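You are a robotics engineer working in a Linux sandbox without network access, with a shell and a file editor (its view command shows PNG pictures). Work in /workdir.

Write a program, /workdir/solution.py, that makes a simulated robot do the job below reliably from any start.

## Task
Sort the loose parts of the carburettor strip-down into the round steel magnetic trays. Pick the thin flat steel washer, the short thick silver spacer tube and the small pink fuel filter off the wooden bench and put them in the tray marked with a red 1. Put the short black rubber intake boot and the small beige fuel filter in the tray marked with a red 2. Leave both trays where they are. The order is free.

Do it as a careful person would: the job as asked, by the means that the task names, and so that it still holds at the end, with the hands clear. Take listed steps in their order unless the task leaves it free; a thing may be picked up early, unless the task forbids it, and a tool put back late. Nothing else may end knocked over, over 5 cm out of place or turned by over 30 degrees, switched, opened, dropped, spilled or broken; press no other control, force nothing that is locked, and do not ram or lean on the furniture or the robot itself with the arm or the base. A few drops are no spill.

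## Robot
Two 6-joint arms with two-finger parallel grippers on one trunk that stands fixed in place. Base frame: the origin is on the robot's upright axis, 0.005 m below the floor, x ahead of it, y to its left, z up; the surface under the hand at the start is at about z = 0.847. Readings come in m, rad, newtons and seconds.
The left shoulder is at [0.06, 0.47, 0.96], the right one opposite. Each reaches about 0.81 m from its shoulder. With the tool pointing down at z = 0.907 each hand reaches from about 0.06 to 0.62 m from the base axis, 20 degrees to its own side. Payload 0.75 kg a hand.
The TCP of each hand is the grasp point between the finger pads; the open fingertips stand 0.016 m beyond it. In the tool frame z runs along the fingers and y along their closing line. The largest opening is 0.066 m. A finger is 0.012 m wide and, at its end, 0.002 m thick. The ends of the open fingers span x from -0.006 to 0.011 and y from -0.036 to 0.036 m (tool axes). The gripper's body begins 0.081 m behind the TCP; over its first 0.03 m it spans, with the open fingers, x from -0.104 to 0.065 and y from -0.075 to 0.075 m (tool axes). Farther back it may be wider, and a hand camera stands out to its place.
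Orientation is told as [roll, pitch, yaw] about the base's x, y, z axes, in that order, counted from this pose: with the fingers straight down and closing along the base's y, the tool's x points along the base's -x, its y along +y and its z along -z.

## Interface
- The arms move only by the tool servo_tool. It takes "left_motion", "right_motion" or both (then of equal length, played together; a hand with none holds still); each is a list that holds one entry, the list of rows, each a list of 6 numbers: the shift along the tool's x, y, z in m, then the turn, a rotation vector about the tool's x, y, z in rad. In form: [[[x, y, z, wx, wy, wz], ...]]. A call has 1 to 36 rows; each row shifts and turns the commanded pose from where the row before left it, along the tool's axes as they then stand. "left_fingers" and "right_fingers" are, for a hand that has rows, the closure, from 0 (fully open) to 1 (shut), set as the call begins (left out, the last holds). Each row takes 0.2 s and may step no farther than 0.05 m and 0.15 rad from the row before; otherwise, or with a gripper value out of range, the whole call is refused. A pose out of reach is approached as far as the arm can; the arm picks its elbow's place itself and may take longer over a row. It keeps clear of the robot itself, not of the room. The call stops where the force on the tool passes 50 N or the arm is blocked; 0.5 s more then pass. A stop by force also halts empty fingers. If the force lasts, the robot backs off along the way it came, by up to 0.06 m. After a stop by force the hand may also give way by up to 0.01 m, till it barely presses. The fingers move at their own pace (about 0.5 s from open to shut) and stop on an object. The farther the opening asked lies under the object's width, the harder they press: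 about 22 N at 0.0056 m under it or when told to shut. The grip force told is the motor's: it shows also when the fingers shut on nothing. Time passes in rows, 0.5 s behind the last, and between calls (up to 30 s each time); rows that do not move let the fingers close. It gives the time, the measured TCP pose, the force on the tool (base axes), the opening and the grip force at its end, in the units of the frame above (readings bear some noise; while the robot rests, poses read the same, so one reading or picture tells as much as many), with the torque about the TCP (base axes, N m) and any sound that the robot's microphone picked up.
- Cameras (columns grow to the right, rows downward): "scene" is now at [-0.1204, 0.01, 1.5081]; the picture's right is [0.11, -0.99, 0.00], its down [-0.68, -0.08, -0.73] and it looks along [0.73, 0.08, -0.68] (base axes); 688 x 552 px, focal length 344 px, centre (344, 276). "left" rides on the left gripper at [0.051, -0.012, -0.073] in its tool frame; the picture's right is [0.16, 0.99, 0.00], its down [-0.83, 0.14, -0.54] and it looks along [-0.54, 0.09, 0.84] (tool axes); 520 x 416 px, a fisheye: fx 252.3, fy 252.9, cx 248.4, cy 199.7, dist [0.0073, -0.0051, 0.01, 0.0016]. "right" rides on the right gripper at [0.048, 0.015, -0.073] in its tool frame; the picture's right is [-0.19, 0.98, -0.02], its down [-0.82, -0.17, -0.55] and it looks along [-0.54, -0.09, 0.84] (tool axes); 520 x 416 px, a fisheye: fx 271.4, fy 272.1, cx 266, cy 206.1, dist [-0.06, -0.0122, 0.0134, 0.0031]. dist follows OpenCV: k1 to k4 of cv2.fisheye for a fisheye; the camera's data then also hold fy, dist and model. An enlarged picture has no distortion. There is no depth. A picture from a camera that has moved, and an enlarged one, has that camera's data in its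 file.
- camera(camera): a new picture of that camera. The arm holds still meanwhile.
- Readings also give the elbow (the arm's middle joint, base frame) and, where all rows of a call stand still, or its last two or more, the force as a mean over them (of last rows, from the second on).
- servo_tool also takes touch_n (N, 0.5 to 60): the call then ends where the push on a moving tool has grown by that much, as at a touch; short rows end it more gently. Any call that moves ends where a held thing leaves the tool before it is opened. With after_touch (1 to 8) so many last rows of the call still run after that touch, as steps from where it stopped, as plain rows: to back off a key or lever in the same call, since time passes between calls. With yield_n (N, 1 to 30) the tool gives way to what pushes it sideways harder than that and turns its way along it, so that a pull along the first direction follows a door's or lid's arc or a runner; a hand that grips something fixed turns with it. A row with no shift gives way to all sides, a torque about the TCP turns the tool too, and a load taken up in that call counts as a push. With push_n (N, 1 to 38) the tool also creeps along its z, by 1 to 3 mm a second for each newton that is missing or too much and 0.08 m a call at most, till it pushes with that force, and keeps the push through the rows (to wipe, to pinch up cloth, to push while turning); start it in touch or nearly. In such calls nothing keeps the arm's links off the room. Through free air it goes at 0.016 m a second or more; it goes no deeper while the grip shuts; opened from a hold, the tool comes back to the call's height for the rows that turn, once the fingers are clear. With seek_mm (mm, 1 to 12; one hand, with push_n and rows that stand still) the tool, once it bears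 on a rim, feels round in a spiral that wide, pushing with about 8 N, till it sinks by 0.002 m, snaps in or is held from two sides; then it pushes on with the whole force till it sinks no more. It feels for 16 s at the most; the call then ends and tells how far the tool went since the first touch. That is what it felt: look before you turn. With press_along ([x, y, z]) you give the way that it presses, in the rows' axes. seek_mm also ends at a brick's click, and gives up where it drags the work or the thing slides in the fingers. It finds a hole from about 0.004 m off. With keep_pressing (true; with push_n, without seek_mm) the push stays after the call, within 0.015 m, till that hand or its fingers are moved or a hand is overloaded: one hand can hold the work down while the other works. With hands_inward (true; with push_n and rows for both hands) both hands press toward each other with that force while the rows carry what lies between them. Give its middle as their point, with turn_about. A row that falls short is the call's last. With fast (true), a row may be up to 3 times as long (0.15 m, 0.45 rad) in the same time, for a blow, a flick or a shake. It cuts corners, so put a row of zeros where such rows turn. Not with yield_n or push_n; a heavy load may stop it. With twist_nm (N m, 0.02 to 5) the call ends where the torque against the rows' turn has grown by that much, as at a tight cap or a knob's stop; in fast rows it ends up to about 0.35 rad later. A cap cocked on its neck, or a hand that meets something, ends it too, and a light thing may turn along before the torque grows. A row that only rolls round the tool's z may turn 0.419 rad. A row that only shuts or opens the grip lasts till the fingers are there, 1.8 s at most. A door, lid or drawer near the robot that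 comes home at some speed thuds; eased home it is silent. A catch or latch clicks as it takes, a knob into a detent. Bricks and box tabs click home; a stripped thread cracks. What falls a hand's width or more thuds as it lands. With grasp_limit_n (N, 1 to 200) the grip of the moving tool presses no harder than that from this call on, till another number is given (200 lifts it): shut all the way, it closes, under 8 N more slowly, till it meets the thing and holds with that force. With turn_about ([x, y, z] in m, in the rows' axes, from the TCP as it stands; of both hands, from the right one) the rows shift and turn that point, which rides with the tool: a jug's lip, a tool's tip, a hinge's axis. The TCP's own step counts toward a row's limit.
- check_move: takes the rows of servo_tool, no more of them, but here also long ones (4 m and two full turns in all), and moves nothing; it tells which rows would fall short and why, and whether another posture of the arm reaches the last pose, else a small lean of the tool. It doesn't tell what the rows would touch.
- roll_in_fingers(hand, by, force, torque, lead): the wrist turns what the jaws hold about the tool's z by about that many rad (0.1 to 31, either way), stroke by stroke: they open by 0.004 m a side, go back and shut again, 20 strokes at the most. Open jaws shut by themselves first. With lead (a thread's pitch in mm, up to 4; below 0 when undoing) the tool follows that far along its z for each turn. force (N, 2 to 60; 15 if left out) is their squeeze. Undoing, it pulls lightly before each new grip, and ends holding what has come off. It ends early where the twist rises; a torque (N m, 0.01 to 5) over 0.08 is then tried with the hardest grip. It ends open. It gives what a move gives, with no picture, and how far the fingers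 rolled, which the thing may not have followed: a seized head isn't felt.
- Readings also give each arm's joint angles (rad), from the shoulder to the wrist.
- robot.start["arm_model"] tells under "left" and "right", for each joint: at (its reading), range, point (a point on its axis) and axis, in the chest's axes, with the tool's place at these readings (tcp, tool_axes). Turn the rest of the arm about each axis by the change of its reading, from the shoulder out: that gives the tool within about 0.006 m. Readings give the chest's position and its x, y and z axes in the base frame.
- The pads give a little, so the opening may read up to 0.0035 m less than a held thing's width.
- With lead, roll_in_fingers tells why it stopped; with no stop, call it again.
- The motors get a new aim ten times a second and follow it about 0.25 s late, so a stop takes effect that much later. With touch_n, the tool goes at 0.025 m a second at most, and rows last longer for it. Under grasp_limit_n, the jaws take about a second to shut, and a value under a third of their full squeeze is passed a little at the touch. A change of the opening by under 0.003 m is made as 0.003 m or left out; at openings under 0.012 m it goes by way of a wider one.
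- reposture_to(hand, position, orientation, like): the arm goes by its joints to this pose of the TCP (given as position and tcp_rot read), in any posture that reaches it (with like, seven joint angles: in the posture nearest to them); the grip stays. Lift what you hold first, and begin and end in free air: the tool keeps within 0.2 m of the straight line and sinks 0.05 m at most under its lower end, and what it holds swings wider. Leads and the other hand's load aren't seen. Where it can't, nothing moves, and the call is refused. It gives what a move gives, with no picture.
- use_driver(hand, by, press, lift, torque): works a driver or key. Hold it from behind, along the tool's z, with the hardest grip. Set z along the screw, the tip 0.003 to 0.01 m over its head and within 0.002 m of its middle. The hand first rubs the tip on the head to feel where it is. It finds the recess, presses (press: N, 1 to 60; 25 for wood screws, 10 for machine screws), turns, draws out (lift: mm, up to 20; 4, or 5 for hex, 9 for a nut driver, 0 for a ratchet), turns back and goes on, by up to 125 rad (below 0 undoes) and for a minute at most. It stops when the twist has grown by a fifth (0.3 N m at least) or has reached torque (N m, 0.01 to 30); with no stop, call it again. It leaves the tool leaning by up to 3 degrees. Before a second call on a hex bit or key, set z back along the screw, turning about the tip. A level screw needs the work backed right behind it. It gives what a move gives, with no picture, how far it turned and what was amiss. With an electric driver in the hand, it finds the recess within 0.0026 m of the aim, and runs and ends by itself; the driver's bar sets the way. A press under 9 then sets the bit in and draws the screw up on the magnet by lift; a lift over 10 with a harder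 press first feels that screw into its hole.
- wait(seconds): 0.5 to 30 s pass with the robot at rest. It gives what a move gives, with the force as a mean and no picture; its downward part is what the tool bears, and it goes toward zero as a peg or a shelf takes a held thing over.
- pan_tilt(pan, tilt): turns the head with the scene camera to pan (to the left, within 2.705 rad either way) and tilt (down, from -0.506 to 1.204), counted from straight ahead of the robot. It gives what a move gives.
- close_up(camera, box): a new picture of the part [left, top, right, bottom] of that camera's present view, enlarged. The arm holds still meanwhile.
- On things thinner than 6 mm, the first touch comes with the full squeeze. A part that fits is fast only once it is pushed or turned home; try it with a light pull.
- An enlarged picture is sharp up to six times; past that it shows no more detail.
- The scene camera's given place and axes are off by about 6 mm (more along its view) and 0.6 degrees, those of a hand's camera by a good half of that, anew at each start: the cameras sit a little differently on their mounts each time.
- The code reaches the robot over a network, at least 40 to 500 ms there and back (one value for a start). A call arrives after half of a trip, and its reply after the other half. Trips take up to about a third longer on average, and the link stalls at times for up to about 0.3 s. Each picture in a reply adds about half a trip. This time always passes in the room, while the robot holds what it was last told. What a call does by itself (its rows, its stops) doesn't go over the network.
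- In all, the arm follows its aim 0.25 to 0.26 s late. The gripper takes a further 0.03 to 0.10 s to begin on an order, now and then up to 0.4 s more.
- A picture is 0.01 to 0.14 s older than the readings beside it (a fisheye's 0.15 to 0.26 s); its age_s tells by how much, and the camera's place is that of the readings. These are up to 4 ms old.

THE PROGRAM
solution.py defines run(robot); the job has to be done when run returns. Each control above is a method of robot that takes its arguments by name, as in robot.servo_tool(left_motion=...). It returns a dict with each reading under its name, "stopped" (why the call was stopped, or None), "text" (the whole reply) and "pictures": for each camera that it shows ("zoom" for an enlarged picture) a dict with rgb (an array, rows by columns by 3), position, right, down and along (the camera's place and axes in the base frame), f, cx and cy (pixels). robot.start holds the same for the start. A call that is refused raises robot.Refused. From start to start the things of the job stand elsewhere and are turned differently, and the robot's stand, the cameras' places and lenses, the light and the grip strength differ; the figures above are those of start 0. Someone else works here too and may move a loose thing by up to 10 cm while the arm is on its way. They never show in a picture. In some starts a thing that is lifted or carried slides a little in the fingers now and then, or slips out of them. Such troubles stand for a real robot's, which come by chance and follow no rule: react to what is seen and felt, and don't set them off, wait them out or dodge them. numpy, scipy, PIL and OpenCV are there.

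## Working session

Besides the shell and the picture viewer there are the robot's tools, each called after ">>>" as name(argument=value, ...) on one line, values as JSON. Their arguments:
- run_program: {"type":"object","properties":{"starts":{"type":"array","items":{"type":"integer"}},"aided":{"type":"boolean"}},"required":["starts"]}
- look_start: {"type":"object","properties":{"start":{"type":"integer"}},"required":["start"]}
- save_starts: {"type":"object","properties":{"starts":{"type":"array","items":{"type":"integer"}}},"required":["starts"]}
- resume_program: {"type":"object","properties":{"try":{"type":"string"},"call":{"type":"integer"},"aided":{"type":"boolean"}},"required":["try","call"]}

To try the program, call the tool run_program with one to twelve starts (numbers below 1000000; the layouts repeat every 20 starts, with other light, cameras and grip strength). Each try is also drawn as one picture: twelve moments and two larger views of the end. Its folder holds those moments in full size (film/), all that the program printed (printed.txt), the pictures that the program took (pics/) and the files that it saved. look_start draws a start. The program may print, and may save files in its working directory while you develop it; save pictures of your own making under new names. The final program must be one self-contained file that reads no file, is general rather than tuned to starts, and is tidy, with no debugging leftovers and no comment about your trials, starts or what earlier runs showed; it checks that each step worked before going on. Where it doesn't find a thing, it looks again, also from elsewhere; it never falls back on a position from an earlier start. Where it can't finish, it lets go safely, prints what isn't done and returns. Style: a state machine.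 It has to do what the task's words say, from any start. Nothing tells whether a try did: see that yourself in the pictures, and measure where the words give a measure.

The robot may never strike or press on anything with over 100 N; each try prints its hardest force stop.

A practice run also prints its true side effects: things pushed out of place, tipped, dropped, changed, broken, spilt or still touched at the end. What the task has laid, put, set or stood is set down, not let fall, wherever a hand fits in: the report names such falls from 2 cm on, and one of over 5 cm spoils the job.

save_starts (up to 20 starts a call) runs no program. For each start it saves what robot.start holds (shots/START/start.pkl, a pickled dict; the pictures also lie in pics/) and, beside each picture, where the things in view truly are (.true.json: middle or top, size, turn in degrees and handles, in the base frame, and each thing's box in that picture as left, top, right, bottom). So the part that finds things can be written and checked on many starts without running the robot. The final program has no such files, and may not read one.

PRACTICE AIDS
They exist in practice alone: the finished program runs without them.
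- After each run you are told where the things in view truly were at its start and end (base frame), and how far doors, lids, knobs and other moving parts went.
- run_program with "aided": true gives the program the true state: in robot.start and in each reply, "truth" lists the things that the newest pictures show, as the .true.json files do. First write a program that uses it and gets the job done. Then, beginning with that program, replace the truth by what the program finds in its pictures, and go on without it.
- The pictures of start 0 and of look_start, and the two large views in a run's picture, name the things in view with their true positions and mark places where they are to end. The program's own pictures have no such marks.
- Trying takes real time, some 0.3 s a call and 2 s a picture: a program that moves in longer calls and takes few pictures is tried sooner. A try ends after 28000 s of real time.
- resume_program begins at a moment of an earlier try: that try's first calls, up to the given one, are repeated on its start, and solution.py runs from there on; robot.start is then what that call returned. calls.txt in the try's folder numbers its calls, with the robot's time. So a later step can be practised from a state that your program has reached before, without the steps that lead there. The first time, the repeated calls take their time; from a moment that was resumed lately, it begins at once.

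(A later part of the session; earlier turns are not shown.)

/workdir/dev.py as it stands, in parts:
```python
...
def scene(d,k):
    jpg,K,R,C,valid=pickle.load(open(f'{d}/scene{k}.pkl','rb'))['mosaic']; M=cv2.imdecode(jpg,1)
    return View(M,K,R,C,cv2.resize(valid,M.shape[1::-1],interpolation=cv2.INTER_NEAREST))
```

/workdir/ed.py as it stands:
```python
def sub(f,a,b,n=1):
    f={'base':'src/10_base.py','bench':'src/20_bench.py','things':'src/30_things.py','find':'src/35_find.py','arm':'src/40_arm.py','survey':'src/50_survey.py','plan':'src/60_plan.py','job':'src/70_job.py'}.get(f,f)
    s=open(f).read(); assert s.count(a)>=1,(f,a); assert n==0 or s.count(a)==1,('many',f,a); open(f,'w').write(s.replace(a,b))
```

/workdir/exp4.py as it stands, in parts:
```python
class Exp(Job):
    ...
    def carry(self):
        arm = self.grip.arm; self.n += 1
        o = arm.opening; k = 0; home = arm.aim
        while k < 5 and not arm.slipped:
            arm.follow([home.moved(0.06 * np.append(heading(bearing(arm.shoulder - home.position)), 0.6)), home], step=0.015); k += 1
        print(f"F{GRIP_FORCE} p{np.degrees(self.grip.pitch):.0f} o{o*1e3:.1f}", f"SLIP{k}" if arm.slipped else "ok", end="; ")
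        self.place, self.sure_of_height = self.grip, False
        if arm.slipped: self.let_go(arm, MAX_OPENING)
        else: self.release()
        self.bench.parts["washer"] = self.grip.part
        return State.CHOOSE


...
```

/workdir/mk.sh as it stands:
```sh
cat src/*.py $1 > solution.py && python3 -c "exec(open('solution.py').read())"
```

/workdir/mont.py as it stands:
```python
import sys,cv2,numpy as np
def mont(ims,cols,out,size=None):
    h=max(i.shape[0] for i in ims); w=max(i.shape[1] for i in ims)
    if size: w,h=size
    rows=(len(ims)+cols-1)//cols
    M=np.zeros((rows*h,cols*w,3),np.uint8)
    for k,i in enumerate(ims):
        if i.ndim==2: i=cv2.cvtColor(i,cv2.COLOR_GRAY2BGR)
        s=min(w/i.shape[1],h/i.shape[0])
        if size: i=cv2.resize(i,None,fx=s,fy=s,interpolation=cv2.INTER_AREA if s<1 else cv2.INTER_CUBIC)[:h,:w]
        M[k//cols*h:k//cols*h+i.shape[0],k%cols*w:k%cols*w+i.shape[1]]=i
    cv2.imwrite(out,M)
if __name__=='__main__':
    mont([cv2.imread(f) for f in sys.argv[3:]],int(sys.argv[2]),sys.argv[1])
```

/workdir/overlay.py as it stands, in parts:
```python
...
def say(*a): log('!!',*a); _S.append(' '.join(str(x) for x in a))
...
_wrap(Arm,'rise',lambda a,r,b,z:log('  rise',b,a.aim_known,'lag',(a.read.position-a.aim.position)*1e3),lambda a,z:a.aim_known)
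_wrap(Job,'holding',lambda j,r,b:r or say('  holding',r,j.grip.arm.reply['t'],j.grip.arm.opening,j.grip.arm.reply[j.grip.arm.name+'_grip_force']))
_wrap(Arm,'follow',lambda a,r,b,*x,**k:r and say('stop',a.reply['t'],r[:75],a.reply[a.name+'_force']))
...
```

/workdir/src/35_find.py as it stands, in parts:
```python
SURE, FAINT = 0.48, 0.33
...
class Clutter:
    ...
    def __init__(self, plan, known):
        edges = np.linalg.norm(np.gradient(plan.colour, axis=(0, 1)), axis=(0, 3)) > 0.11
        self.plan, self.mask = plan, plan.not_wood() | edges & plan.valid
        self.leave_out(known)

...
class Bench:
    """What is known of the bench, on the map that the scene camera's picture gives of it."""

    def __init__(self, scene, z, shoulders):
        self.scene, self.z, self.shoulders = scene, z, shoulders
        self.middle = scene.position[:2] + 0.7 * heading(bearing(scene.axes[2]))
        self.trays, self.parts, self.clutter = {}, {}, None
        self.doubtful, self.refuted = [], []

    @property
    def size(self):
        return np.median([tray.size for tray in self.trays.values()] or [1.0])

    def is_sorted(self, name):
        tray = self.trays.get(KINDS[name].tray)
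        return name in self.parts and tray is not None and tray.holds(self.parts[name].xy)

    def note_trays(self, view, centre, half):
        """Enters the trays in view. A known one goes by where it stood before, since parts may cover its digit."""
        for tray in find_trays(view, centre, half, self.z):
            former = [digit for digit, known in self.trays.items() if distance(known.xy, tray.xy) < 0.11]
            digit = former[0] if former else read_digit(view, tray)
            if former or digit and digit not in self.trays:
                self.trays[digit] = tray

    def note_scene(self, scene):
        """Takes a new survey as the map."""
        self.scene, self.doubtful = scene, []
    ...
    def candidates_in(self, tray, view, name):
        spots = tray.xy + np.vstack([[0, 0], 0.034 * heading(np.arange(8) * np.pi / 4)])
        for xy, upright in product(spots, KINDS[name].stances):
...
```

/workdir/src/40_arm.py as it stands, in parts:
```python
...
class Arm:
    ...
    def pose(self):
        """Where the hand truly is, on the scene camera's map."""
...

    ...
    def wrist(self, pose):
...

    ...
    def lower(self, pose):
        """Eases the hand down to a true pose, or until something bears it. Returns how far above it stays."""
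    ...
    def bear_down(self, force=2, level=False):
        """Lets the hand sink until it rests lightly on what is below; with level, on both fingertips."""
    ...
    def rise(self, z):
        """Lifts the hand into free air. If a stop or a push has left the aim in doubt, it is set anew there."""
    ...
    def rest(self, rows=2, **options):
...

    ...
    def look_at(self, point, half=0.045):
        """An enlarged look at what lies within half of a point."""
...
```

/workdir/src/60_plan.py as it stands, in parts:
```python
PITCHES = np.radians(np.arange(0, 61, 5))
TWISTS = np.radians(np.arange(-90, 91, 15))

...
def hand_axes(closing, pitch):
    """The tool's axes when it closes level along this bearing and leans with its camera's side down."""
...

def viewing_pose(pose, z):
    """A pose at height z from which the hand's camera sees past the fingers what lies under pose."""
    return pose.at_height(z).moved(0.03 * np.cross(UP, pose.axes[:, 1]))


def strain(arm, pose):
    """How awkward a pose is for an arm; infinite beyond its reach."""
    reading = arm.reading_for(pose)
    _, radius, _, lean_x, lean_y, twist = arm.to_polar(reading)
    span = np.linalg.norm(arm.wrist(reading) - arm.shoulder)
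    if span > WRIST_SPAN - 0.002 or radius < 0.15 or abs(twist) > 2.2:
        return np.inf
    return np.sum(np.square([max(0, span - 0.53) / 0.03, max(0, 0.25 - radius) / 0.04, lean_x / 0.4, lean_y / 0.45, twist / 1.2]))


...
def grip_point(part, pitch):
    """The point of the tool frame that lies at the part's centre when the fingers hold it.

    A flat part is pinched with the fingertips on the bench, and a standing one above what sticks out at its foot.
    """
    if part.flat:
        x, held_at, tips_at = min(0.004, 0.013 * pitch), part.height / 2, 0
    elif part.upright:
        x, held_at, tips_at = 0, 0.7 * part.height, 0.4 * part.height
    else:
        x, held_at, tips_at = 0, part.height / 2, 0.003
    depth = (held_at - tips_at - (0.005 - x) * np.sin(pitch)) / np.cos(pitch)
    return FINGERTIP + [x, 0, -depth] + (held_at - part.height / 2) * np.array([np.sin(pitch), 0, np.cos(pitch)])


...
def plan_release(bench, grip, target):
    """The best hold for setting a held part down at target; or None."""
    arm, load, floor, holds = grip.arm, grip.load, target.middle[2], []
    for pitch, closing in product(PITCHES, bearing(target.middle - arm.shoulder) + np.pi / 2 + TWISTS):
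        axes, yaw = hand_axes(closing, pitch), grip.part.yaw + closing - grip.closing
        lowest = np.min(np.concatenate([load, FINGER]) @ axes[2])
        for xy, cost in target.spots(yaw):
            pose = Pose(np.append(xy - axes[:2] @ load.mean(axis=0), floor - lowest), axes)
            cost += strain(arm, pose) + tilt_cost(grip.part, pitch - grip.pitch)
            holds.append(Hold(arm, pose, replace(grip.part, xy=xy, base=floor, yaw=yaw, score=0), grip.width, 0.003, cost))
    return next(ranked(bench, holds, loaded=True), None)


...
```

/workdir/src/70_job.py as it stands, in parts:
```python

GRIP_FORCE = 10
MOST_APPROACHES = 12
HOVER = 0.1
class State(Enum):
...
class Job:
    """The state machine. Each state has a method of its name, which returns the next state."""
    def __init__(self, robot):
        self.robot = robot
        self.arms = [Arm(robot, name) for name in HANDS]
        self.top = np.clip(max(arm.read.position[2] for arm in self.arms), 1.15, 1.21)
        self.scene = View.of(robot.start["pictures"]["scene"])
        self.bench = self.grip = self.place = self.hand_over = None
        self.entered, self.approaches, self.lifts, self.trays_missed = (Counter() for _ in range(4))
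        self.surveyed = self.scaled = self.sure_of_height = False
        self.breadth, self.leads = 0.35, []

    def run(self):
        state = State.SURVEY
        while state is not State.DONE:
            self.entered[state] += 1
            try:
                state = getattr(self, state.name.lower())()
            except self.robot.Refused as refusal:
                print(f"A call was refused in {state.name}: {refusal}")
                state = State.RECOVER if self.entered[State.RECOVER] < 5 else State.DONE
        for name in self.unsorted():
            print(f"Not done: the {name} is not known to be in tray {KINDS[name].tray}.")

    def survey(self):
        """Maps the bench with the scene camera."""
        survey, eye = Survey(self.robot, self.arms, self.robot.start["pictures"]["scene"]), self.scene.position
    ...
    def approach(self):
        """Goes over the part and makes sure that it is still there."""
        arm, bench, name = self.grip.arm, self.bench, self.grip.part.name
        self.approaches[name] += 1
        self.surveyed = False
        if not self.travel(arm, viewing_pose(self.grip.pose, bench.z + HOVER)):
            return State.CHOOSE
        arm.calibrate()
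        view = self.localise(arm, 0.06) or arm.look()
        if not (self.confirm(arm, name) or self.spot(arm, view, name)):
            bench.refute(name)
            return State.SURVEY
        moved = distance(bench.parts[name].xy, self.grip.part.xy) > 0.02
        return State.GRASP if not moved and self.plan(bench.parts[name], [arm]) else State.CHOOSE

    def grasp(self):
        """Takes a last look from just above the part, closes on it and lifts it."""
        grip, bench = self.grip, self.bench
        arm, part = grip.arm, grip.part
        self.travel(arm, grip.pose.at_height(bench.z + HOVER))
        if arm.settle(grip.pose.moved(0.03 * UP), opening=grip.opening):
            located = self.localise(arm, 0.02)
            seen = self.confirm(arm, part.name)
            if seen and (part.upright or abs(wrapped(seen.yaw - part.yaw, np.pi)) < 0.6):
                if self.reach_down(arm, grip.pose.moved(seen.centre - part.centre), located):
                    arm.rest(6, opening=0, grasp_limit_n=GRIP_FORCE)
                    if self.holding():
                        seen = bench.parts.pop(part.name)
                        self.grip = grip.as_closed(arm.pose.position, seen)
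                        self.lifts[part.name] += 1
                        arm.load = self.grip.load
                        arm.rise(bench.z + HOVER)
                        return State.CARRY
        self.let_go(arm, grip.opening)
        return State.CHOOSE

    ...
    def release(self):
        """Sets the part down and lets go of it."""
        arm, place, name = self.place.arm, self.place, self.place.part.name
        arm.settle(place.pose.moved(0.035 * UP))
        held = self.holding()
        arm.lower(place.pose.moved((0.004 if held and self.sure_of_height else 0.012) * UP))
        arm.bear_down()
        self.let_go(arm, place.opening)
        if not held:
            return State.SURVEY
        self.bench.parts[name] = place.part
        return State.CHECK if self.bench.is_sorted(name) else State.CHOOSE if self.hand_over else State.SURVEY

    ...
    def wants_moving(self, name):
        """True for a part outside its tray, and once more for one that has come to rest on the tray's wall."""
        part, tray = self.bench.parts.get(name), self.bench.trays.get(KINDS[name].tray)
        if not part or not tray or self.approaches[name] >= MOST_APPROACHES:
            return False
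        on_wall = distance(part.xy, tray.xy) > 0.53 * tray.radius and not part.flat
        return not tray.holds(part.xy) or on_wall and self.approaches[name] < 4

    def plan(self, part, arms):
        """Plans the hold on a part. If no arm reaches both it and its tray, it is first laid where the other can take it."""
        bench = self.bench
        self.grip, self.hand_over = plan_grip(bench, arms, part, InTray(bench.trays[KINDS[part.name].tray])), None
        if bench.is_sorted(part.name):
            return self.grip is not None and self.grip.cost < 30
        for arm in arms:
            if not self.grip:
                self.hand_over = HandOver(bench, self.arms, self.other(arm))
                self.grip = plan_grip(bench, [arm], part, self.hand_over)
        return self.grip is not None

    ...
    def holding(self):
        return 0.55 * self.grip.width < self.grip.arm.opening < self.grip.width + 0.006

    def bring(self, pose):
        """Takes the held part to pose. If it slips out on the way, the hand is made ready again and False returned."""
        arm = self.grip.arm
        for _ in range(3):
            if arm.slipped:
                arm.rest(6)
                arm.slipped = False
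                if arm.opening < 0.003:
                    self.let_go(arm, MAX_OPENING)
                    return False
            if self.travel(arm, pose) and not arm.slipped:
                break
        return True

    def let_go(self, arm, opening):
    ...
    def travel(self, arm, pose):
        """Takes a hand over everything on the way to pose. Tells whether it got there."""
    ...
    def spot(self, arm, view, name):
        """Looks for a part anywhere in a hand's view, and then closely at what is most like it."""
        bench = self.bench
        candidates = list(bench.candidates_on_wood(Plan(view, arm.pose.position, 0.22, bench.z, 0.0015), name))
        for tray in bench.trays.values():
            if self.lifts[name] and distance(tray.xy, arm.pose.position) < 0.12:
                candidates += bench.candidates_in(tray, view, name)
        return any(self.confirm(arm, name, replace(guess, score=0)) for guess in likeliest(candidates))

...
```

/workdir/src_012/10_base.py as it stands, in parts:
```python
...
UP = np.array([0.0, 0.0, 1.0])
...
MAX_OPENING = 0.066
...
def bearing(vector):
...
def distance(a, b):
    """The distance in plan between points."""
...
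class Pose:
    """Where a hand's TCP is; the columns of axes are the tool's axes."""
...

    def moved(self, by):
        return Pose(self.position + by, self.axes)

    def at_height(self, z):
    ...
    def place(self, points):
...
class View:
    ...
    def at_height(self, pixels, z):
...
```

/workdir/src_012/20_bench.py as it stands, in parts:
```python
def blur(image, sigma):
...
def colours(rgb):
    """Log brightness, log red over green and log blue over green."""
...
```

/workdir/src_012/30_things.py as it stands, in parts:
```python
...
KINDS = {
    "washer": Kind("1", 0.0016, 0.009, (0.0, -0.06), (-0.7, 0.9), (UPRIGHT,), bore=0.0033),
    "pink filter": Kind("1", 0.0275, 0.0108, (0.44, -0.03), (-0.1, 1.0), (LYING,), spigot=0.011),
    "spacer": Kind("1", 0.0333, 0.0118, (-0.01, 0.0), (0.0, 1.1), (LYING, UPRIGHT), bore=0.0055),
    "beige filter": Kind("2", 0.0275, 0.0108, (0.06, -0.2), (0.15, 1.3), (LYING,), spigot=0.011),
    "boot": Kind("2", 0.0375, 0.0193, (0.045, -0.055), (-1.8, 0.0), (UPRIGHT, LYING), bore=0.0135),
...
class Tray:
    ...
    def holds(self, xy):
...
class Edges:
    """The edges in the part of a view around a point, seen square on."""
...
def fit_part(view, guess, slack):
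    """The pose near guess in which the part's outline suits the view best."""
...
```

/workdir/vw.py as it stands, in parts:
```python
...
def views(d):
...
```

>>> run_program(starts=[12,11,10,0,4])

```text
start 12: the program ran to its end; ended at 559 s after 325 calls; force stops 0; side effects: none; picture: runs/017_start12/film.png
truly, at the start (base frame, m): magnetic tray 1 top [0.46, 0.012, 0.939], turned -109.0 degrees; intake boot middle [0.546, -0.198, 0.947], turned 155.0 degrees; magnetic tray 2 top [0.69, -0.13, 0.939], turned -88.0 degrees; spacer middle [0.474, 0.203, 0.94], turned 168.0 degrees; fuel filter middle [0.723, 0.188, 0.939], turned -68.0 degrees; fuel filter middle [0.671, -0.271, 0.939], turned -16.0 degrees; magnetic tray middle [0.46, 0.012, 0.946], turned -109.0 degrees
truly, at the end (base frame, m): steel washer middle [0.603, 0.137, 0.928], turned 125.0 degrees; magnetic tray 1 top [0.46, 0.012, 0.939], turned -109.0 degrees; intake boot middle [0.546, -0.198, 0.947], turned 155.0 degrees; magnetic tray 2 top [0.69, -0.13, 0.939], turned -88.0 degrees; spacer middle [0.474, 0.203, 0.94], turned 168.0 degrees; fuel filter middle [0.723, 0.188, 0.939], turned -68.0 degrees; fuel filter middle [0.671, -0.271, 0.939], turned -16.0 degrees; magnetic tray middle [0.46, 0.012, 0.946], turned -109.0 degrees; jet spanner middle [0.724, 0.109, 0.929], turned -2.0 degrees; brass brush middle [0.786, 0.032, 0.938], turned 17.0 degrees; magnetic tray middle [0.69, -0.13, 0.944], turned -88.0 degrees; cross-head screwdriver middle [0.941, 0.23, 0.941], turned -174.0 degrees; flat screwdriver middle [0.953, 0.163, 0.941], turned -179.0 degrees; float bowl middle [0.704, 0.524, 0.945], turned -80.0 degrees; grease brush middle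 [0.859, -0.055, 0.932], turned 0.0 degrees
truly, parts that move: choke lever turns from 0 (shut) to 72 (open) degrees: -0 at the start, -0 to -0 on the way, -0 at the end; second drain screw turns from 0 (shut) to 360 (open) degrees: -0 at the start, -0 to -0 on the way, -0 at the end; third drain screw turns from 0 (shut) to 360 (open) degrees: 0 at the start, 0 to 0 on the way, 0 at the end; fourth drain screw turns from 0 (shut) to 360 (open) degrees: 0 at the start, 0 to 0 on the way, 0 at the end
F4 p20 o0.0 SLIP0; F10 p25 o16.7 ok; F30 p25 o16.0 ok; miss4; F4 p25 o17.0 ok; F10 p25 o16.7 ok; F30 p25 o16.0 ok; F4 p25 o17.0 ok; F10 p25 o16.7 ok; F30 p25 o16.0 ok;

start 11: the program ran to its end; ended at 574 s after 333 calls; force stops 0; side effects: none; picture: runs/017_start11/film.png
truly, at the start (base frame, m): steel washer middle [0.548, 0.366, 0.969], turned -100.0 degrees; magnetic tray 1 top [0.381, 0.199, 0.98], turned 155.0 degrees; intake boot middle [0.353, 0.018, 0.988], turned 123.0 degrees; magnetic tray 2 top [0.617, 0.009, 0.98], turned -116.0 degrees; spacer middle [0.637, 0.394, 0.981], turned -64.0 degrees; fuel filter middle [0.589, 0.294, 0.98], turned 7.0 degrees; fuel filter middle [0.495, -0.178, 0.98], turned -48.0 degrees; magnetic tray middle [0.381, 0.199, 0.988], turned 155.0 degrees; measuring jug middle [0.654, -0.412, 1.04], turned -122.0 degrees; hardened old gasket middle [0.598, -0.255, 0.969]; magnetic tray middle [0.617, 0.009, 0.986], turned -116.0 degrees
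truly, at the end (base frame, m): steel washer middle [0.549, 0.36, 0.969], turned -81.0 degrees; magnetic tray 1 top [0.381, 0.199, 0.98], turned 155.0 degrees; intake boot middle [0.353, 0.018, 0.988], turned 123.0 degrees; magnetic tray 2 top [0.617, 0.009, 0.98], turned -116.0 degrees; spacer middle [0.637, 0.394, 0.981], turned -64.0 degrees; fuel filter middle [0.589, 0.294, 0.98], turned 7.0 degrees; fuel filter middle [0.495, -0.178, 0.98], turned -48.0 degrees; jet spanner middle [0.688, 0.33, 0.97], turned 1.0 degrees; magnetic tray middle [0.381, 0.199, 0.988], turned 155.0 degrees; brass brush middle [0.762, 0.264, 0.981], turned -1.0 degrees; cross-head screwdriver middle [0.905, 0.418, 0.982], turned 180.0 degrees; flat screwdriver middle [0.91, 0.348, 0.982], turned 175.0 degrees; measuring jug middle [0.654, -0.412, 1.04], turned -122.0 degrees; grease brush middle [0.787, 0.132, 0.973], turned -6.0 degrees; magnetic tray middle [0.617, 0.009, 0.986], turned -116.0 degrees
truly, parts that move: fourth drain screw turns from 0 (shut) to 360 (open) degrees: 0 at the start, 0 to 0 on the way, 0 at the end
F4 p5 o0.0 ok; F10 p5 o17.5 ok; F30 p5 o16.9 ok; miss4; miss4; F4 p5 o17.6 ok; F10 p5 o17.5 ok; F30 p5 o16.9 ok; F4 p5 o17.8 ok; F10 p5 o17.5 ok; F30 p5 o16.9 ok;

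start 10: the program ran to its end; ended at 916 s after 414 calls; force stops 0; side effects: washer was dropped, not set down; steel washer was let fall 6 cm into its place; picture: runs/017_start10/film.png
truly, at the start (base frame, m): steel washer middle [0.506, 0.109, 0.87], turned 125.0 degrees; magnetic tray 1 top [0.333, -0.057, 0.88], turned -42.0 degrees; intake boot middle [0.276, -0.21, 0.888], turned -149.0 degrees; magnetic tray 2 top [0.466, -0.246, 0.88], turned -90.0 degrees; spacer middle [0.446, 0.155, 0.881], turned -174.0 degrees; fuel filter middle [0.456, 0.224, 0.88], turned -128.0 degrees; fuel filter middle [0.577, -0.245, 0.88], turned 141.0 degrees; magnetic tray middle [0.333, -0.057, 0.887], turned -42.0 degrees; magnetic tray middle [0.466, -0.246, 0.885], turned -90.0 degrees; jet spanner middle [0.545, 0.121, 0.871], turned -22.0 degrees; brass brush middle [0.623, 0.037, 0.88], turned -37.0 degrees; grease tin lid middle [0.681, -0.133, 0.899], turned -112.0 degrees; grease tin middle [0.681, -0.133, 0.886], turned -112.0 degrees
truly, at the end (base frame, m): steel washer middle [0.491, 0.135, 0.87], turned -18.0 degrees; magnetic tray 1 top [0.333, -0.057, 0.88], turned -42.0 degrees; intake boot middle [0.276, -0.21, 0.888], turned -149.0 degrees; magnetic tray 2 top [0.466, -0.246, 0.88], turned -90.0 degrees; spacer middle [0.446, 0.155, 0.881], turned -174.0 degrees; fuel filter middle [0.456, 0.224, 0.88], turned -128.0 degrees; fuel filter middle [0.577, -0.245, 0.88], turned 141.0 degrees; jet spanner middle [0.556, 0.137, 0.871], turned -32.0 degrees; brass brush middle [0.623, 0.037, 0.88], turned -37.0 degrees; magnetic tray middle [0.333, -0.057, 0.887], turned -42.0 degrees; measuring jug middle [0.609, -0.59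, 0.942], turned -111.0 degrees; cross-head screwdriver middle [0.761, 0.2, 0.882], turned -174.0 degrees; flat screwdriver middle [0.773, 0.137, 0.882], turned -179.0 degrees; float bowl middle [0.539, 0.472, 0.886], turned -80.0 degrees; hardened old gasket middle [0.602, -0.433, 0.87], turned -43.0 degrees; grease brush middle [0.686, -0.067, 0.874], turned 1.0 degrees
truly, parts that move: choke lever turns from 0 (shut) to 72 (open) degrees: -0 at the start, -0 to -0 on the way, -0 at the end; throttle lever turns from 0 (shut) to 55 (open) degrees: -0 at the start, -0 to -0 on the way, -0 at the end; second drain screw turns from 0 (shut) to 360 (open) degrees: -0 at the start, -0 to -0 on the way, -0 at the end; third drain screw turns from 0 (shut) to 360 (open) degrees: 0 at the start, 0 to 0 on the way, 0 at the end; fourth drain screw turns from 0 (shut) to 360 (open) degrees: 0 at the start, 0 to 0 on the way, 0 at the end
miss4; F4 p0 o0.0 ok; F10 p10 o15.6 ok; F30 p10 o15.0 SLIP1; miss4; miss4; miss4; miss4; miss4; F4 p10 o15.8 ok; F10 p15 o15.4 SLIP1; F30 p5 o15.0 ok; F4 p10 o15.8 ok; F10 p10 o15.5 SLIP3; F30 p5 o15.2 ok;

start 0: the program ran to its end; ended at 827 s after 503 calls; force stops 0; side effects: none; picture: runs/017_start0/film.png
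truly, at the start (base frame, m): steel washer middle [0.568, 0.244, 0.848], turned -68.0 degrees; magnetic tray 1 top [0.464, 0.071, 0.858], turned -95.0 degrees; intake boot middle [0.418, -0.075, 0.865], turned -40.0 degrees; magnetic tray 2 top [0.582, -0.176, 0.858], turned 85.0 degrees; spacer middle [0.616, 0.205, 0.859], turned -134.0 degrees; fuel filter middle [0.445, 0.254, 0.858], turned 48.0 degrees; fuel filter middle [0.379, -0.154, 0.858], turned -150.0 degrees; magnetic tray middle [0.464, 0.071, 0.865], turned -95.0 degrees; magnetic tray middle [0.582, -0.176, 0.863], turned 85.0 degrees; jet spanner middle [0.649, 0.091, 0.849], turned -1.0 degrees; brass brush middle [0.652, 0.043, 0.859], turned -4.0 degrees
truly, at the end (base frame, m): steel washer middle [0.575, 0.251, 0.848], turned -90.0 degrees; magnetic tray 1 top [0.464, 0.071, 0.858], turned -95.0 degrees; intake boot middle [0.418, -0.075, 0.865], turned -40.0 degrees; magnetic tray 2 top [0.582, -0.176, 0.858], turned 85.0 degrees; spacer middle [0.616, 0.205, 0.859], turned -134.0 degrees; fuel filter middle [0.445, 0.254, 0.858], turned 48.0 degrees; fuel filter middle [0.379, -0.154, 0.858], turned -150.0 degrees; magnetic tray middle [0.464, 0.071, 0.865], turned -95.0 degrees; measuring jug middle [0.554, -0.499, 0.915], turned -166.0 degrees; jet spanner middle [0.649, 0.091, 0.849], turned -1.0 degrees; cross-head screwdriver middle [0.822, 0.235, 0.86], turned 179.0 degrees; float bowl middle [0.643, 0.526, 0.864], turned -87.0 degrees; flat screwdriver middle [0.825, 0.174, 0.86], turned 174.0 degrees; brass brush middle [0.652, 0.043, 0.859], turned -4.0 degrees; float bowl middle [0.639, 0.596, 0.864], turned -87.0 degrees; throttle lever middle [0.704, 0.632, 0.942], turned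 to -0.0 degrees (shut 0.0, open 55.0)
truly, parts that move: choke lever turns from 0 (shut) to 72 (open) degrees: -0 at the start, -0 to -0 on the way, -0 at the end; third drain screw turns from 0 (shut) to 360 (open) degrees: 0 at the start, 0 to 0 on the way, 0 at the end; throttle lever turns from 0 (shut) to 55 (open) degrees: -0 at the start, -0 to -0 on the way, -0 at the end; fourth drain screw turns from 0 (shut) to 360 (open) degrees: 0 at the start, 0 to 0 on the way, 0 at the end
miss4; F4 p10 o0.0 ok; F10 p10 o15.1 ok; F30 p10 o0.0 SLIP0; miss4; miss4; miss4; miss4; miss4; miss4; miss4; miss4; miss4; miss4; miss4; miss4; miss4; miss4; miss4; F4 p10 o15.3 ok; F10 p10 o15.1 ok; F30 p10 o14.7 ok; miss4; miss4; F4 p10 o15.4 ok;

start 4: the program ran to its end; ended at 553 s after 322 calls; force stops 0; side effects: none; picture: runs/017_start4/film.png
truly, at the start (base frame, m): steel washer middle [0.492, -0.248, 0.924], turned 161.0 degrees; magnetic tray 1 top [0.527, -0.393, 0.935], turned -96.0 degrees; intake boot middle [0.467, -0.586, 0.942], turned 125.0 degrees; magnetic tray 2 top [0.61, -0.624, 0.935], turned 105.0 degrees; spacer middle [0.601, -0.262, 0.935], turned 146.0 degrees; fuel filter middle [0.722, -0.275, 0.934], turned -143.0 degrees; fuel filter middle [0.472, -0.758, 0.934], turned 1.0 degrees; magnetic tray middle [0.527, -0.393, 0.942], turned -96.0 degrees
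truly, at the end (base frame, m): steel washer middle [0.489, -0.244, 0.924], turned 158.0 degrees; magnetic tray 1 top [0.527, -0.393, 0.935], turned -96.0 degrees; intake boot middle [0.467, -0.586, 0.942], turned 125.0 degrees; magnetic tray 2 top [0.61, -0.624, 0.935], turned 105.0 degrees; spacer middle [0.601, -0.262, 0.935], turned 146.0 degrees; fuel filter middle [0.722, -0.275, 0.934], turned -143.0 degrees; magnetic tray middle [0.527, -0.393, 0.942], turned -96.0 degrees; jet spanner middle [0.703, -0.379, 0.925], turned 33.0 degrees
F4 p0 o17.9 ok; F10 p0 o17.9 ok; F30 p0 o17.1 ok; F4 p0 o18.2 ok; F10 p0 o17.9 ok; F30 p0 o17.4 ok; miss4; F4 p0 o18.2 ok; F10 p0 o17.9 ok; F30 p0 o17.1 ok;
```

```bash
cd /workdir; python3 - <<'E'
from ed import sub
sub('base','''    def moved(self, by):''','''    @property
    def pitch(self):
        """How far the fingers lean from straight down."""
        return np.arccos(np.clip(-self.axes[2, 2], -1, 1))

    @property
    def closing(self):
        """The bearing of the line along which the fingers close."""
        return bearing(self.axes[:, 1])

    def moved(self, by):''')
sub('plan','''    @property
    def pitch(self):
        return np.arccos(np.clip(-self.pose.axes[2, 2], -1, 1))

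    @property
    def closing(self):
        return bearing(self.pose.axes[:, 1])

''','')
sub('plan','grip.pitch','grip.pose.pitch',0); sub('plan','grip.closing','grip.pose.closing',0)
for f in ('overlay.py','t25.py'): sub(f,'h.pitch','h.pose.pitch')
sub('plan','''def viewing_pose(pose, z):
    """A pose at height z from which the hand's camera sees past the fingers what lies under pose."""
    return pose.at_height(z).moved(0.03 * np.cross(UP, pose.axes[:, 1]))
''','''def viewing_pose(arm, pose, z):
    """A pose at height z from which the hand's camera sees past the fingers what lies under pose."""
    axes = hand_axes(pose.closing, min(pose.pitch, VIEWING_PITCH))
    return Pose(arm.wrist(pose) + arm.hand * axes[:, 2] + 0.03 * np.cross(UP, axes[:, 1]), axes).at_height(z)
''')
sub('plan','TWISTS = ','VIEWING_PITCH = np.radians(36)\nTWISTS = ')
sub('plan','''    return np.sum(np.square([max(0, span - 0.53) / 0.03, max(0, 0.25 - radius) / 0.04, lean_x / 0.4, lean_y / 0.45, twist / 1.2]))''',
'''    excesses = np.maximum([(span - 0.53) / 0.03, (0.25 - radius) / 0.04, (pose.pitch - 0.87) / 0.07], 0)
    return np.sum(np.square([*excesses, lean_x / 0.4, lean_y / 0.45, twist / 1.2]))''')
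sub('plan','min(0.004, 0.013 * pitch)','min(0.003, 0.011 * pitch)')
sub('job','viewing_pose(self.','viewing_pose(arm, self.',0); sub('job','viewing_pose(pose,','viewing_pose(arm, pose,')
sub('job','self.breadth, self.leads = 0.35, []','self.breadth, self.leads, self.not_set_down = 0.35, [], set()')
sub('job','''is not known to be in tray {KINDS[name].tray}.")
''','''is not known to be in tray {KINDS[name].tray}.")
        for name in self.not_set_down:
            print(f"Not done: the {name} slipped out of the fingers and has not been set down since.")
''')
sub('job','GRIP_FORCE = 10','GRIP_FORCE, PINCH_FORCE = 10, 14')
sub('job','grasp_limit_n=GRIP_FORCE','grasp_limit_n=PINCH_FORCE if part.flat else GRIP_FORCE')
sub('job','''                        self.lifts[part.name] += 1
''','''                        self.lifts[part.name] += 1
                        self.not_set_down.add(part.name)
''')
sub('job','''        held = self.holding()
        arm.lower(place.pose.moved((0.004 if held and self.sure_of_height else 0.012) * UP))
        arm.bear_down()
        self.let_go(arm, place.opening)
        if not held:
            return State.SURVEY
        self.bench.parts[name] = place.part
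''','''        margin = 0.004 if self.holding() and self.sure_of_height and place.pose.pitch < VIEWING_PITCH else 0.012
        if self.has_lost_part() or arm.lower(place.pose.moved(margin * UP)) + margin > 0.018 and self.has_lost_part():
            return State.SURVEY
        arm.bear_down()
        self.let_go(arm, place.opening)
        self.bench.parts[name] = place.part
        self.not_set_down.remove(name)
''')
sub('job','''        """True for a part outside its tray, and once more for one that has come to rest on the tray's wall."""''',
'''        """True for a part that is outside its tray, has fallen into it or has come to rest on its wall."""''')
sub('job','return not tray.holds(part.xy) or on_wall','return not tray.holds(part.xy) or name in self.not_set_down or on_wall')
sub('job','        if bench.is_sorted(part.name):\n','        if bench.is_sorted(part.name) and part.name not in self.not_set_down:\n')
sub('job','< self.grip.width + 0.006','< 1.05 * self.grip.width + 0.001')
sub('job','''    def bring(self, pose):
        """Takes the held part to pose. If it slips out on the way, the hand is made ready again and False returned."""
        arm = self.grip.arm
        for _ in range(3):
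            if arm.slipped:
                arm.rest(6)
                arm.slipped = False
                if arm.opening < 0.003:
                    self.let_go(arm, MAX_OPENING)
                    return False
            if self.travel(arm, pose) and not arm.slipped:
''','''    def has_lost_part(self):
        """Tells whether the part has slipped out of the fingers; if so, the hand is made ready again."""
        arm = self.grip.arm
        if arm.slipped:
            arm.rest(6)
            arm.slipped = False
        lost = arm.opening < 0.003
        if lost:
            arm.rise(self.bench.z + HOVER)
            self.let_go(arm, MAX_OPENING)
        return lost

    def bring(self, pose):
        """Takes the held part to pose. Tells whether it is still in the fingers."""
        arm = self.grip.arm
        for _ in range(3):
            if self.has_lost_part():
                return False
            if self.travel(arm, pose) and not arm.slipped:
''')
sub('job','candidates += bench.candidates_in(tray, view, name)','candidates += bench.candidates_in(tray, arm.look_at(np.append(tray.xy, tray.floor), 0.065), name)')
sub('overlay.py',"lambda j,r,b:r or say('  holding'","lambda j,r,b:(log if r else say)('  holding'")
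E
sh mk.sh overlay.py; cat > t26.py <<'E'
from vw import *
ims=[]
for d in sorted(glob.glob('runs/01[123]_start*')):
    try: V=views(d)
    except Exception: continue
    for k,(v,q,B) in enumerate(V):
        if q.name=='washer' and q.base>B.z+.002:
            e=Edges(v,q.centre,.025,.025/100); im=e.view.rgb[:,:,::-1].copy(); cv2.putText(im,f"{d[5:].replace('_start','_')}:{k} {q.score:.2f}",(2,14),0,.5,(255,0,0),2); ims.append(im); break
mont(ims,8,'v/a.png',(200,200))
E
python3 t26.py
```

```text
(no output)
```

View /workdir/v/a.png

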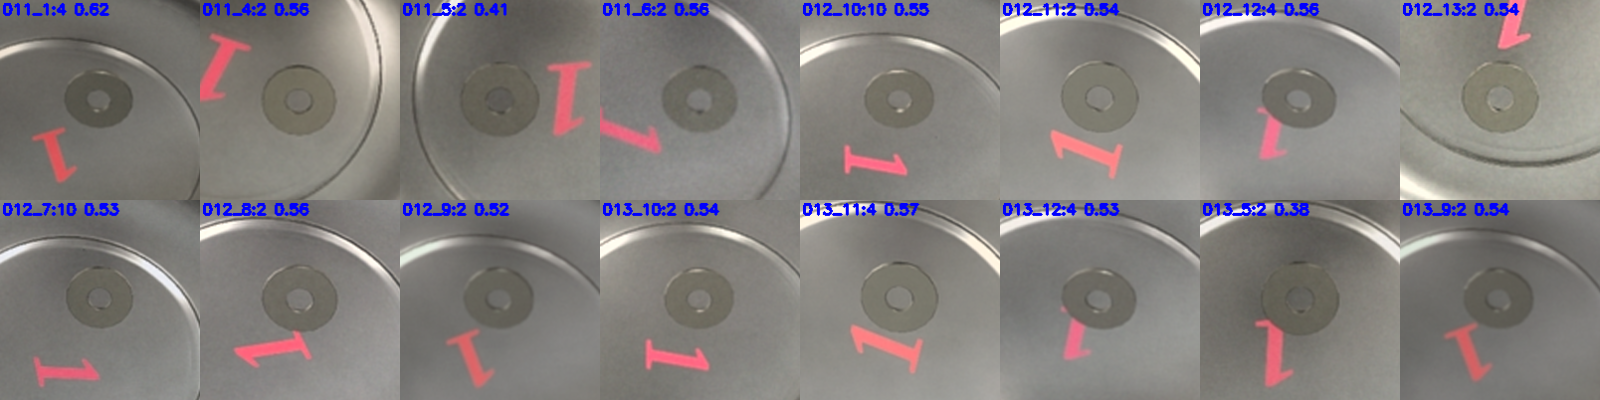

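```bash
cd /workdir; python3 - <<'E'
from ed import sub
sub('things','def __init__(self, view, centre, half, cell):\n        along','def __init__(self, view, centre, half, cell, gain=1):\n        along')
sub('things','blur(colours(rgb), 0.8), axis','blur(colours(rgb), 0.8) * np.float32(gain), axis')
sub('things','def fit_part(view, guess, slack):','def fit_part(view, guess, slack, gain):')
sub('things','slack + 0.04, 0.0005)','slack + 0.04, 0.0005, gain)')
sub('find','''        part = fit_part(view, replace(guess, size=self.size), slack)
''','''        on_steel = guess.base > self.z
        part = fit_part(view, replace(guess, size=self.size), slack, STEEL_ON_STEEL if on_steel and guess.flat else 1)
''')
sub('find','0.4 * (part.base > self.z)','0.4 * on_steel')
sub('find','SURE, FAINT = 0.48, 0.33\n','SURE, FAINT = 0.48, 0.33\nSTEEL_ON_STEEL = (1, 1, 1)\n')
E
cat > t27.py <<'E'
from vw import *
import dev
from multiprocessing import Pool
S=[]
for d in sorted(glob.glob('runs/01[123]_start*')):
    try: V=views(d)
    except Exception: continue
    S+=[x for x in V if x[1].name=='washer' and x[1].base>x[2].z+.002][:1]
def job(g):
    dev.STEEL_ON_STEEL=g; T=[];F=[]
    for v,q,B in S:
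        B.scene=None; B.parts.pop('washer',None)
        C=list(B.candidates_in(B.trays['1'],v,'washer'))
        T.append(max([c.score for c in C if distance(c.xy,q.xy)<.002],default=0)); F.append(max([c.score for c in C if distance(c.xy,q.xy)>.012],default=0))
    return f'{g} true {np.round(np.sort(T)[[0,1,2,8,-1]],2)} false {np.round(np.sort(F)[[0,8,-2,-1]],2)}'
for o in Pool(2).imap(job,[(1,1,1),(2,2,2),(1,1,3),(1,2,5),(.5,1,4),(.3,.5,6),(1.5,1,3)]): print(o)
E
python3 t27.py
```

```text
(1, 1, 1) true [0.38 0.43 0.51 0.55 0.63] false [0.2  0.23 0.25 0.26]
(2, 2, 2) true [0.51 0.58 0.66 0.69 0.76] false [0.23 0.3  0.33 0.34]
(1, 1, 3) true [0.55 0.56 0.6  0.62 0.68] false [0.19 0.24 0.25 0.26]
(1, 2, 5) true [0.65 0.66 0.66 0.71 0.76] false [0.18 0.24 0.27 0.28]
(0.5, 1, 4) true [0.58 0.59 0.6  0.65 0.72] false [0.17 0.2  0.23 0.23]
(0.3, 0.5, 6) true [0.67 0.68 0.7  0.75 0.79] false [0.13 0.2  0.23 0.24]
(1.5, 1, 3) true [0.55 0.61 0.65 0.67 0.72] false [0.23 0.27 0.29 0.32]
```

```bash
cd /workdir; sed -i 's/^STEEL_ON_STEEL = (1, 1, 1)/STEEL_ON_STEEL = (1, 1.5, 5.5)/' src/35_find.py; cat > force.py <<'E'


_rel=Job.release
def _release(j):
    n=j.place.part.name; a=j.place.arm
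    if j.lifts[n]==1 and n in('washer','pink filter','boot'):
        say('DROP',n); a.rest(4,opening=MAX_OPENING); a.rest(5,opening=0); a.slipped=True
    if j.lifts[n]==1 and n=='spacer':
        t=j.bench.trays['1']; d=j.place.part.xy-t.xy; d=d/np.linalg.norm(d)*(.6*t.radius)-d
        j.place=replace(j.place,pose=j.place.pose.moved(np.append(d,.002)),part=replace(j.place.part,xy=j.place.part.xy+d)); say('WALL')
    return _rel(j)
Job.release=_release
E
sh mk.sh "overlay.py force.py"
```

```text
(no output)
```

>>> run_program(starts=[14,16,18])

```text
start 14: the program ran to its end; ended at 72 s after 46 calls; force stops 0; side effects: washer is still touched; picture: runs/018_start14/film.png
truly, at the start (base frame, m): steel washer middle [0.514, 0.187, 0.836], turned -132.0 degrees; magnetic tray 1 top [0.392, 0.152, 0.846], turned 27.0 degrees; intake boot middle [0.548, -0.09, 0.853], turned 161.0 degrees; magnetic tray 2 top [0.567, 0.029, 0.846], turned -89.0 degrees; spacer middle [0.392, 0.39, 0.846], turned -168.0 degrees; fuel filter middle [0.621, 0.302, 0.845], turned 57.0 degrees; fuel filter middle [0.581, -0.166, 0.845], turned 167.0 degrees; magnetic tray middle [0.392, 0.152, 0.852], turned 27.0 degrees; jet spanner middle [0.566, 0.214, 0.837], turned -24.0 degrees; magnetic tray middle [0.567, 0.029, 0.851], turned -89.0 degrees; grease brush middle [0.721, 0.092, 0.839], turned -1.0 degrees
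truly, at the end (base frame, m): steel washer middle [0.516, 0.188, 0.836], turned -130.0 degrees; magnetic tray 1 top [0.392, 0.152, 0.846], turned 27.0 degrees; intake boot middle [0.548, -0.09, 0.853], turned 161.0 degrees; magnetic tray 2 top [0.567, 0.029, 0.846], turned -89.0 degrees; spacer middle [0.392, 0.39, 0.846], turned -168.0 degrees; fuel filter middle [0.621, 0.302, 0.845], turned 57.0 degrees; fuel filter middle [0.581, -0.166, 0.845], turned 167.0 degrees; jet spanner middle [0.566, 0.214, 0.837], turned -24.0 degrees; magnetic tray middle [0.392, 0.152, 0.852], turned 27.0 degrees; magnetic tray middle [0.567, 0.029, 0.851], turned -89.0 degrees; grease brush middle [0.721, 0.092, 0.839], turned -1.0 degrees; brass brush middle [0.75, 0.183, 0.846], turned -4.0 degrees; flat screwdriver middle [0.811, 0.286, 0.847], turned 179.0 degrees; cross-head screwdriver middle [0.802, 0.347, 0.847], turned -176.0 degrees; grease tin middle [0.749, -0.027, 0.851], turned -130.0 degrees; grease tin lid middle [0.749, -0.027, 0.864], turned -130.0 degrees
truly, parts that move: fourth drain screw turns from 0 (shut) to 360 (open) degrees: 0 at the start, 0 to 0 on the way, 0 at the end; choke lever turns from 0 (shut) to 72 (open) degrees: -0 at the start, -0 to -0 on the way, -0 at the end
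Traceback (most recent call last):
  File "solution.py", line 1723, in run
    try: Job(robot).run()
         ~~~~~~~~~~~~~~^^
  File "solution.py", line 1355, in run
    state = getattr(self, state.name.lower())()
  File "solution.py", line 1674, in g
    b=before(self,*a,**k); r=f(self,*a,**k); after(self,r,b,*a,**k); return r
                             ~^^^^^^^^^^^^^
  File "solution.py", line 1442, in grasp
    self.grip = grip.as_closed(arm.pose.position, seen)
                ~~~~~~~~~~~~~~^^^^^^^^^^^^^^^^^^^^^^^^^
  File "solution.py", line 1146, in as_closed
    across = heading(self.closing)
                     ^^^^^^^^^^^^
AttributeError: 'Hold' object has no attribute 'closing'

start 16: the program ran to its end; ended at 85 s after 46 calls; force stops 0; side effects: washer is still touched; picture: runs/018_start16/film.png
truly, at the start (base frame, m): steel washer middle [0.43, -0.463, 0.967], turned -163.0 degrees; magnetic tray 1 top [0.384, -0.596, 0.978], turned -144.0 degrees; intake boot middle [0.155, -0.777, 0.986], turned 176.0 degrees; magnetic tray 2 top [0.422, -0.835, 0.978], turned -136.0 degrees; spacer middle [0.484, -0.52, 0.979], turned -98.0 degrees; fuel filter middle [0.66, -0.486, 0.978], turned -18.0 degrees; fuel filter middle [0.235, -0.908, 0.978], turned 175.0 degrees; magnetic tray middle [0.384, -0.596, 0.986], turned -144.0 degrees
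truly, at the end (base frame, m): steel washer middle [0.431, -0.459, 0.967], turned -147.0 degrees; magnetic tray 1 top [0.384, -0.596, 0.978], turned -144.0 degrees; intake boot middle [0.155, -0.777, 0.986], turned 176.0 degrees; spacer middle [0.484, -0.52, 0.979], turned -98.0 degrees; fuel filter middle [0.66, -0.486, 0.978], turned -18.0 degrees; fuel filter middle [0.235, -0.908, 0.978], turned 175.0 degrees; magnetic tray middle [0.384, -0.596, 0.986], turned -144.0 degrees; jet spanner middle [0.576, -0.712, 0.968], turned -14.0 degrees; magnetic tray middle [0.422, -0.835, 0.984], turned -136.0 degrees; brass brush middle [0.623, -0.834, 0.978], turned -54.0 degrees
truly, parts that move: caliper slider slides from 0 (shut) to 160 (open) mm: 63.8 at the start, 63.8 to 63.8 on the way, 63.8 at the end
Traceback (most recent call last):
  File "solution.py", line 1723, in run
    try: Job(robot).run()
         ~~~~~~~~~~~~~~^^
  File "solution.py", line 1355, in run
    state = getattr(self, state.name.lower())()
  File "solution.py", line 1674, in g
    b=before(self,*a,**k); r=f(self,*a,**k); after(self,r,b,*a,**k); return r
                             ~^^^^^^^^^^^^^
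  File "solution.py", line 1442, in grasp
    self.grip = grip.as_closed(arm.pose.position, seen)
                ~~~~~~~~~~~~~~^^^^^^^^^^^^^^^^^^^^^^^^^
  File "solution.py", line 1146, in as_closed
    across = heading(self.closing)
                     ^^^^^^^^^^^^
AttributeError: 'Hold' object has no attribute 'closing'

choose  -> SEARCH; search  -> CHOOSE; choose  -> SEARCH; search  -> CHOOSE

start 18: the program ran to its end; ended at 76 s after 44 calls; force stops 0; side effects: washer is still touched; picture: runs/018_start18/film.png
truly, at the start (base frame, m): steel washer middle [0.463, 0.282, 0.945], turned 59.0 degrees; magnetic tray 1 top [0.376, -0.022, 0.956], turned -160.0 degrees; intake boot middle [0.408, -0.285, 0.964], turned -157.0 degrees; magnetic tray 2 top [0.583, -0.101, 0.956], turned -87.0 degrees; spacer middle [0.546, 0.329, 0.957], turned 6.0 degrees; fuel filter middle [0.533, 0.18, 0.956], turned 99.0 degrees; fuel filter middle [0.556, -0.232, 0.956], turned 130.0 degrees; magnetic tray middle [0.376, -0.022, 0.964], turned -160.0 degrees; hardened old gasket middle [0.635, -0.412, 0.945]; jet spanner middle [0.651, 0.163, 0.946], turned 8.0 degrees; magnetic tray middle [0.583, -0.101, 0.961], turned -87.0 degrees
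truly, at the end (base frame, m): steel washer middle [0.467, 0.283, 0.945], turned 45.0 degrees; magnetic tray 1 top [0.376, -0.022, 0.956], turned -160.0 degrees; intake boot middle [0.408, -0.285, 0.964], turned -157.0 degrees; magnetic tray 2 top [0.583, -0.101, 0.956], turned -87.0 degrees; spacer middle [0.546, 0.329, 0.957], turned 6.0 degrees; fuel filter middle [0.533, 0.18, 0.956], turned 99.0 degrees; fuel filter middle [0.556, -0.232, 0.956], turned 130.0 degrees; jet spanner middle [0.651, 0.163, 0.946], turned 8.0 degrees; brass brush middle [0.638, 0.061, 0.955], turned -19.0 degrees; float bowl middle [0.586, 0.565, 0.962], turned -79.0 degrees; cross-head screwdriver middle [0.833, 0.27, 0.958], turned -173.0 degrees; magnetic tray middle [0.376, -0.022, 0.964], turned -160.0 degrees; flat screwdriver middle [0.847, 0.202, 0.958], turned -178.0 degrees; float bowl middle [0.571, 0.643, 0.962], turned -79.0 degrees; top cover middle [0.685, 0.585, 1.054], turned -79.0 degrees; magnetic tray middle [0.583, -0.101, 0.961], turned -87.0 degrees
truly, parts that move: choke lever turns from 0 (shut) to 72 (open) degrees: -0 at the start, -0 to -0 on the way, -0 at the end; throttle lever turns from 0 (shut) to 55 (open) degrees: -0 at the start, -0 to -0 on the way, -0 at the end; third drain screw turns from 0 (shut) to 360 (open) degrees: 0 at the start, 0 to 0 on the way, 0 at the end; fourth drain screw turns from 0 (shut) to 360 (open) degrees: 0 at the start, 0 to 0 on the way, 0 at the end
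Traceback (most recent call last):
  File "solution.py", line 1723, in run
    try: Job(robot).run()
         ~~~~~~~~~~~~~~^^
  File "solution.py", line 1355, in run
    state = getattr(self, state.name.lower())()
  File "solution.py", line 1674, in g
    b=before(self,*a,**k); r=f(self,*a,**k); after(self,r,b,*a,**k); return r
                             ~^^^^^^^^^^^^^
  File "solution.py", line 1442, in grasp
    self.grip = grip.as_closed(arm.pose.position, seen)
                ~~~~~~~~~~~~~~^^^^^^^^^^^^^^^^^^^^^^^^^
  File "solution.py", line 1146, in as_closed
    across = heading(self.closing)
                     ^^^^^^^^^^^^
AttributeError: 'Hold' object has no attribute 'closing'
```

```bash
cd /workdir; sed -i 's/heading(self.closing)/heading(self.pose.closing)/' src/60_plan.py; grep -n "\.closing\|\.pitch" src/*.py | grep -v "pose\.\(closing\|pitch\)"; python3 -m pyflakes solution.py 2>&1 | head; sh mk.sh "overlay.py force.py"; head -24 runs/018_start16/log.txt | cut -c1-200; python3 - <<'E'
from dev import *
v=scene('runs/018_start16',1); im=v.rgb[:,:,::-1].copy(); im[v.valid==0]//=2
cv2.imwrite('v/a.png',cv2.resize(im,None,fx=1000/im.shape[1],fy=1000/im.shape[1],interpolation=cv2.INTER_AREA))
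E
```

```text
python3.13: No module named pyflakes
== survey -> MEASURE 
  cal right [-1.3  1.7 -3.1] 1.0
== measure -> CHOOSE z0.975 s1.03 12 wash0.71@0.415,-0.437 pink0.64@0.637,-0.455 spac0.63@0.469,-0.492 boot0.79@0.153,-0.744
== choose -> SEARCH 
!! choose  -> SEARCH
  travel True [-1.   1.3  4. ][-0.9  0.1  0.1] lag[-1.   1.3  4. ] F[2.3, 0.2, 7.4]
  loc [0.7 0.3 2. ][-0.2 -0.1  0.6] wrist [ 0.1 -0.4  2. ]
== search -> CHOOSE z0.975 s1.03 12 wash0.71@0.415,-0.437 pink0.64@0.637,-0.455 spac0.63@0.469,-0.492 boot0.79@0.153,-0.744
!! search  -> CHOOSE
== choose -> SEARCH 
!! choose  -> SEARCH
  travel True [-2.2  2.3 -5.3][-0.8  1.2 -0.2] lag[-2.2  2.3 -5.3] F[-15.9, 16.2, -11.1]
  loc [-3.3  5.  -0.1][ 0.1 -0.7 -0.3] wrist [-0.4  7.8 -0.7]
  confirm 0 beige filter True 0.65 [ 0.2 -0.2]
== search -> CHOOSE z0.975 s1.03 12 wash0.71@0.415,-0.437 pink0.64@0.637,-0.455 spac0.63@0.469,-0.492 boot0.79@0.153,-0.744 beig0.65@0.230,-0.869
!! search  -> CHOOSE
== choose -> APPROACH r washer p0 tw0 r0.359 w19+8 c0.0
  travel True [ 3.4 -1.  -7.3][-0.5  1.   0.3] lag[ 3.4 -1.  -7.3] F[16.6, -0.9, 5.3]
  loc [-4.4 -8.3  2.2][-1.   1.2  0.5] wrist [  0.7 -11.9   2.1]
  confirm 1 washer True 0.84 [0.1 0.1]
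== approach -> GRASP r washer p0 tw0 r0.359 w18+8 c0.0
  travel True [-4.2 -0.4 -1.1][-0.4  0.7 -0.1] lag[-4.2 -0.4 -1.1] F[-14.4, -2.0, -6.4]
  settle True [ 1.2 -0.  -0.9][-0.1 -0.3  0. ] lag[ 0.8 -0.7  4.1] F[0.1, -1.3, 4.2]
  loc [-1.4 -0.2  1.2][0.  0.  0.4] wrist [-1.2 -0.2  1.2]
```

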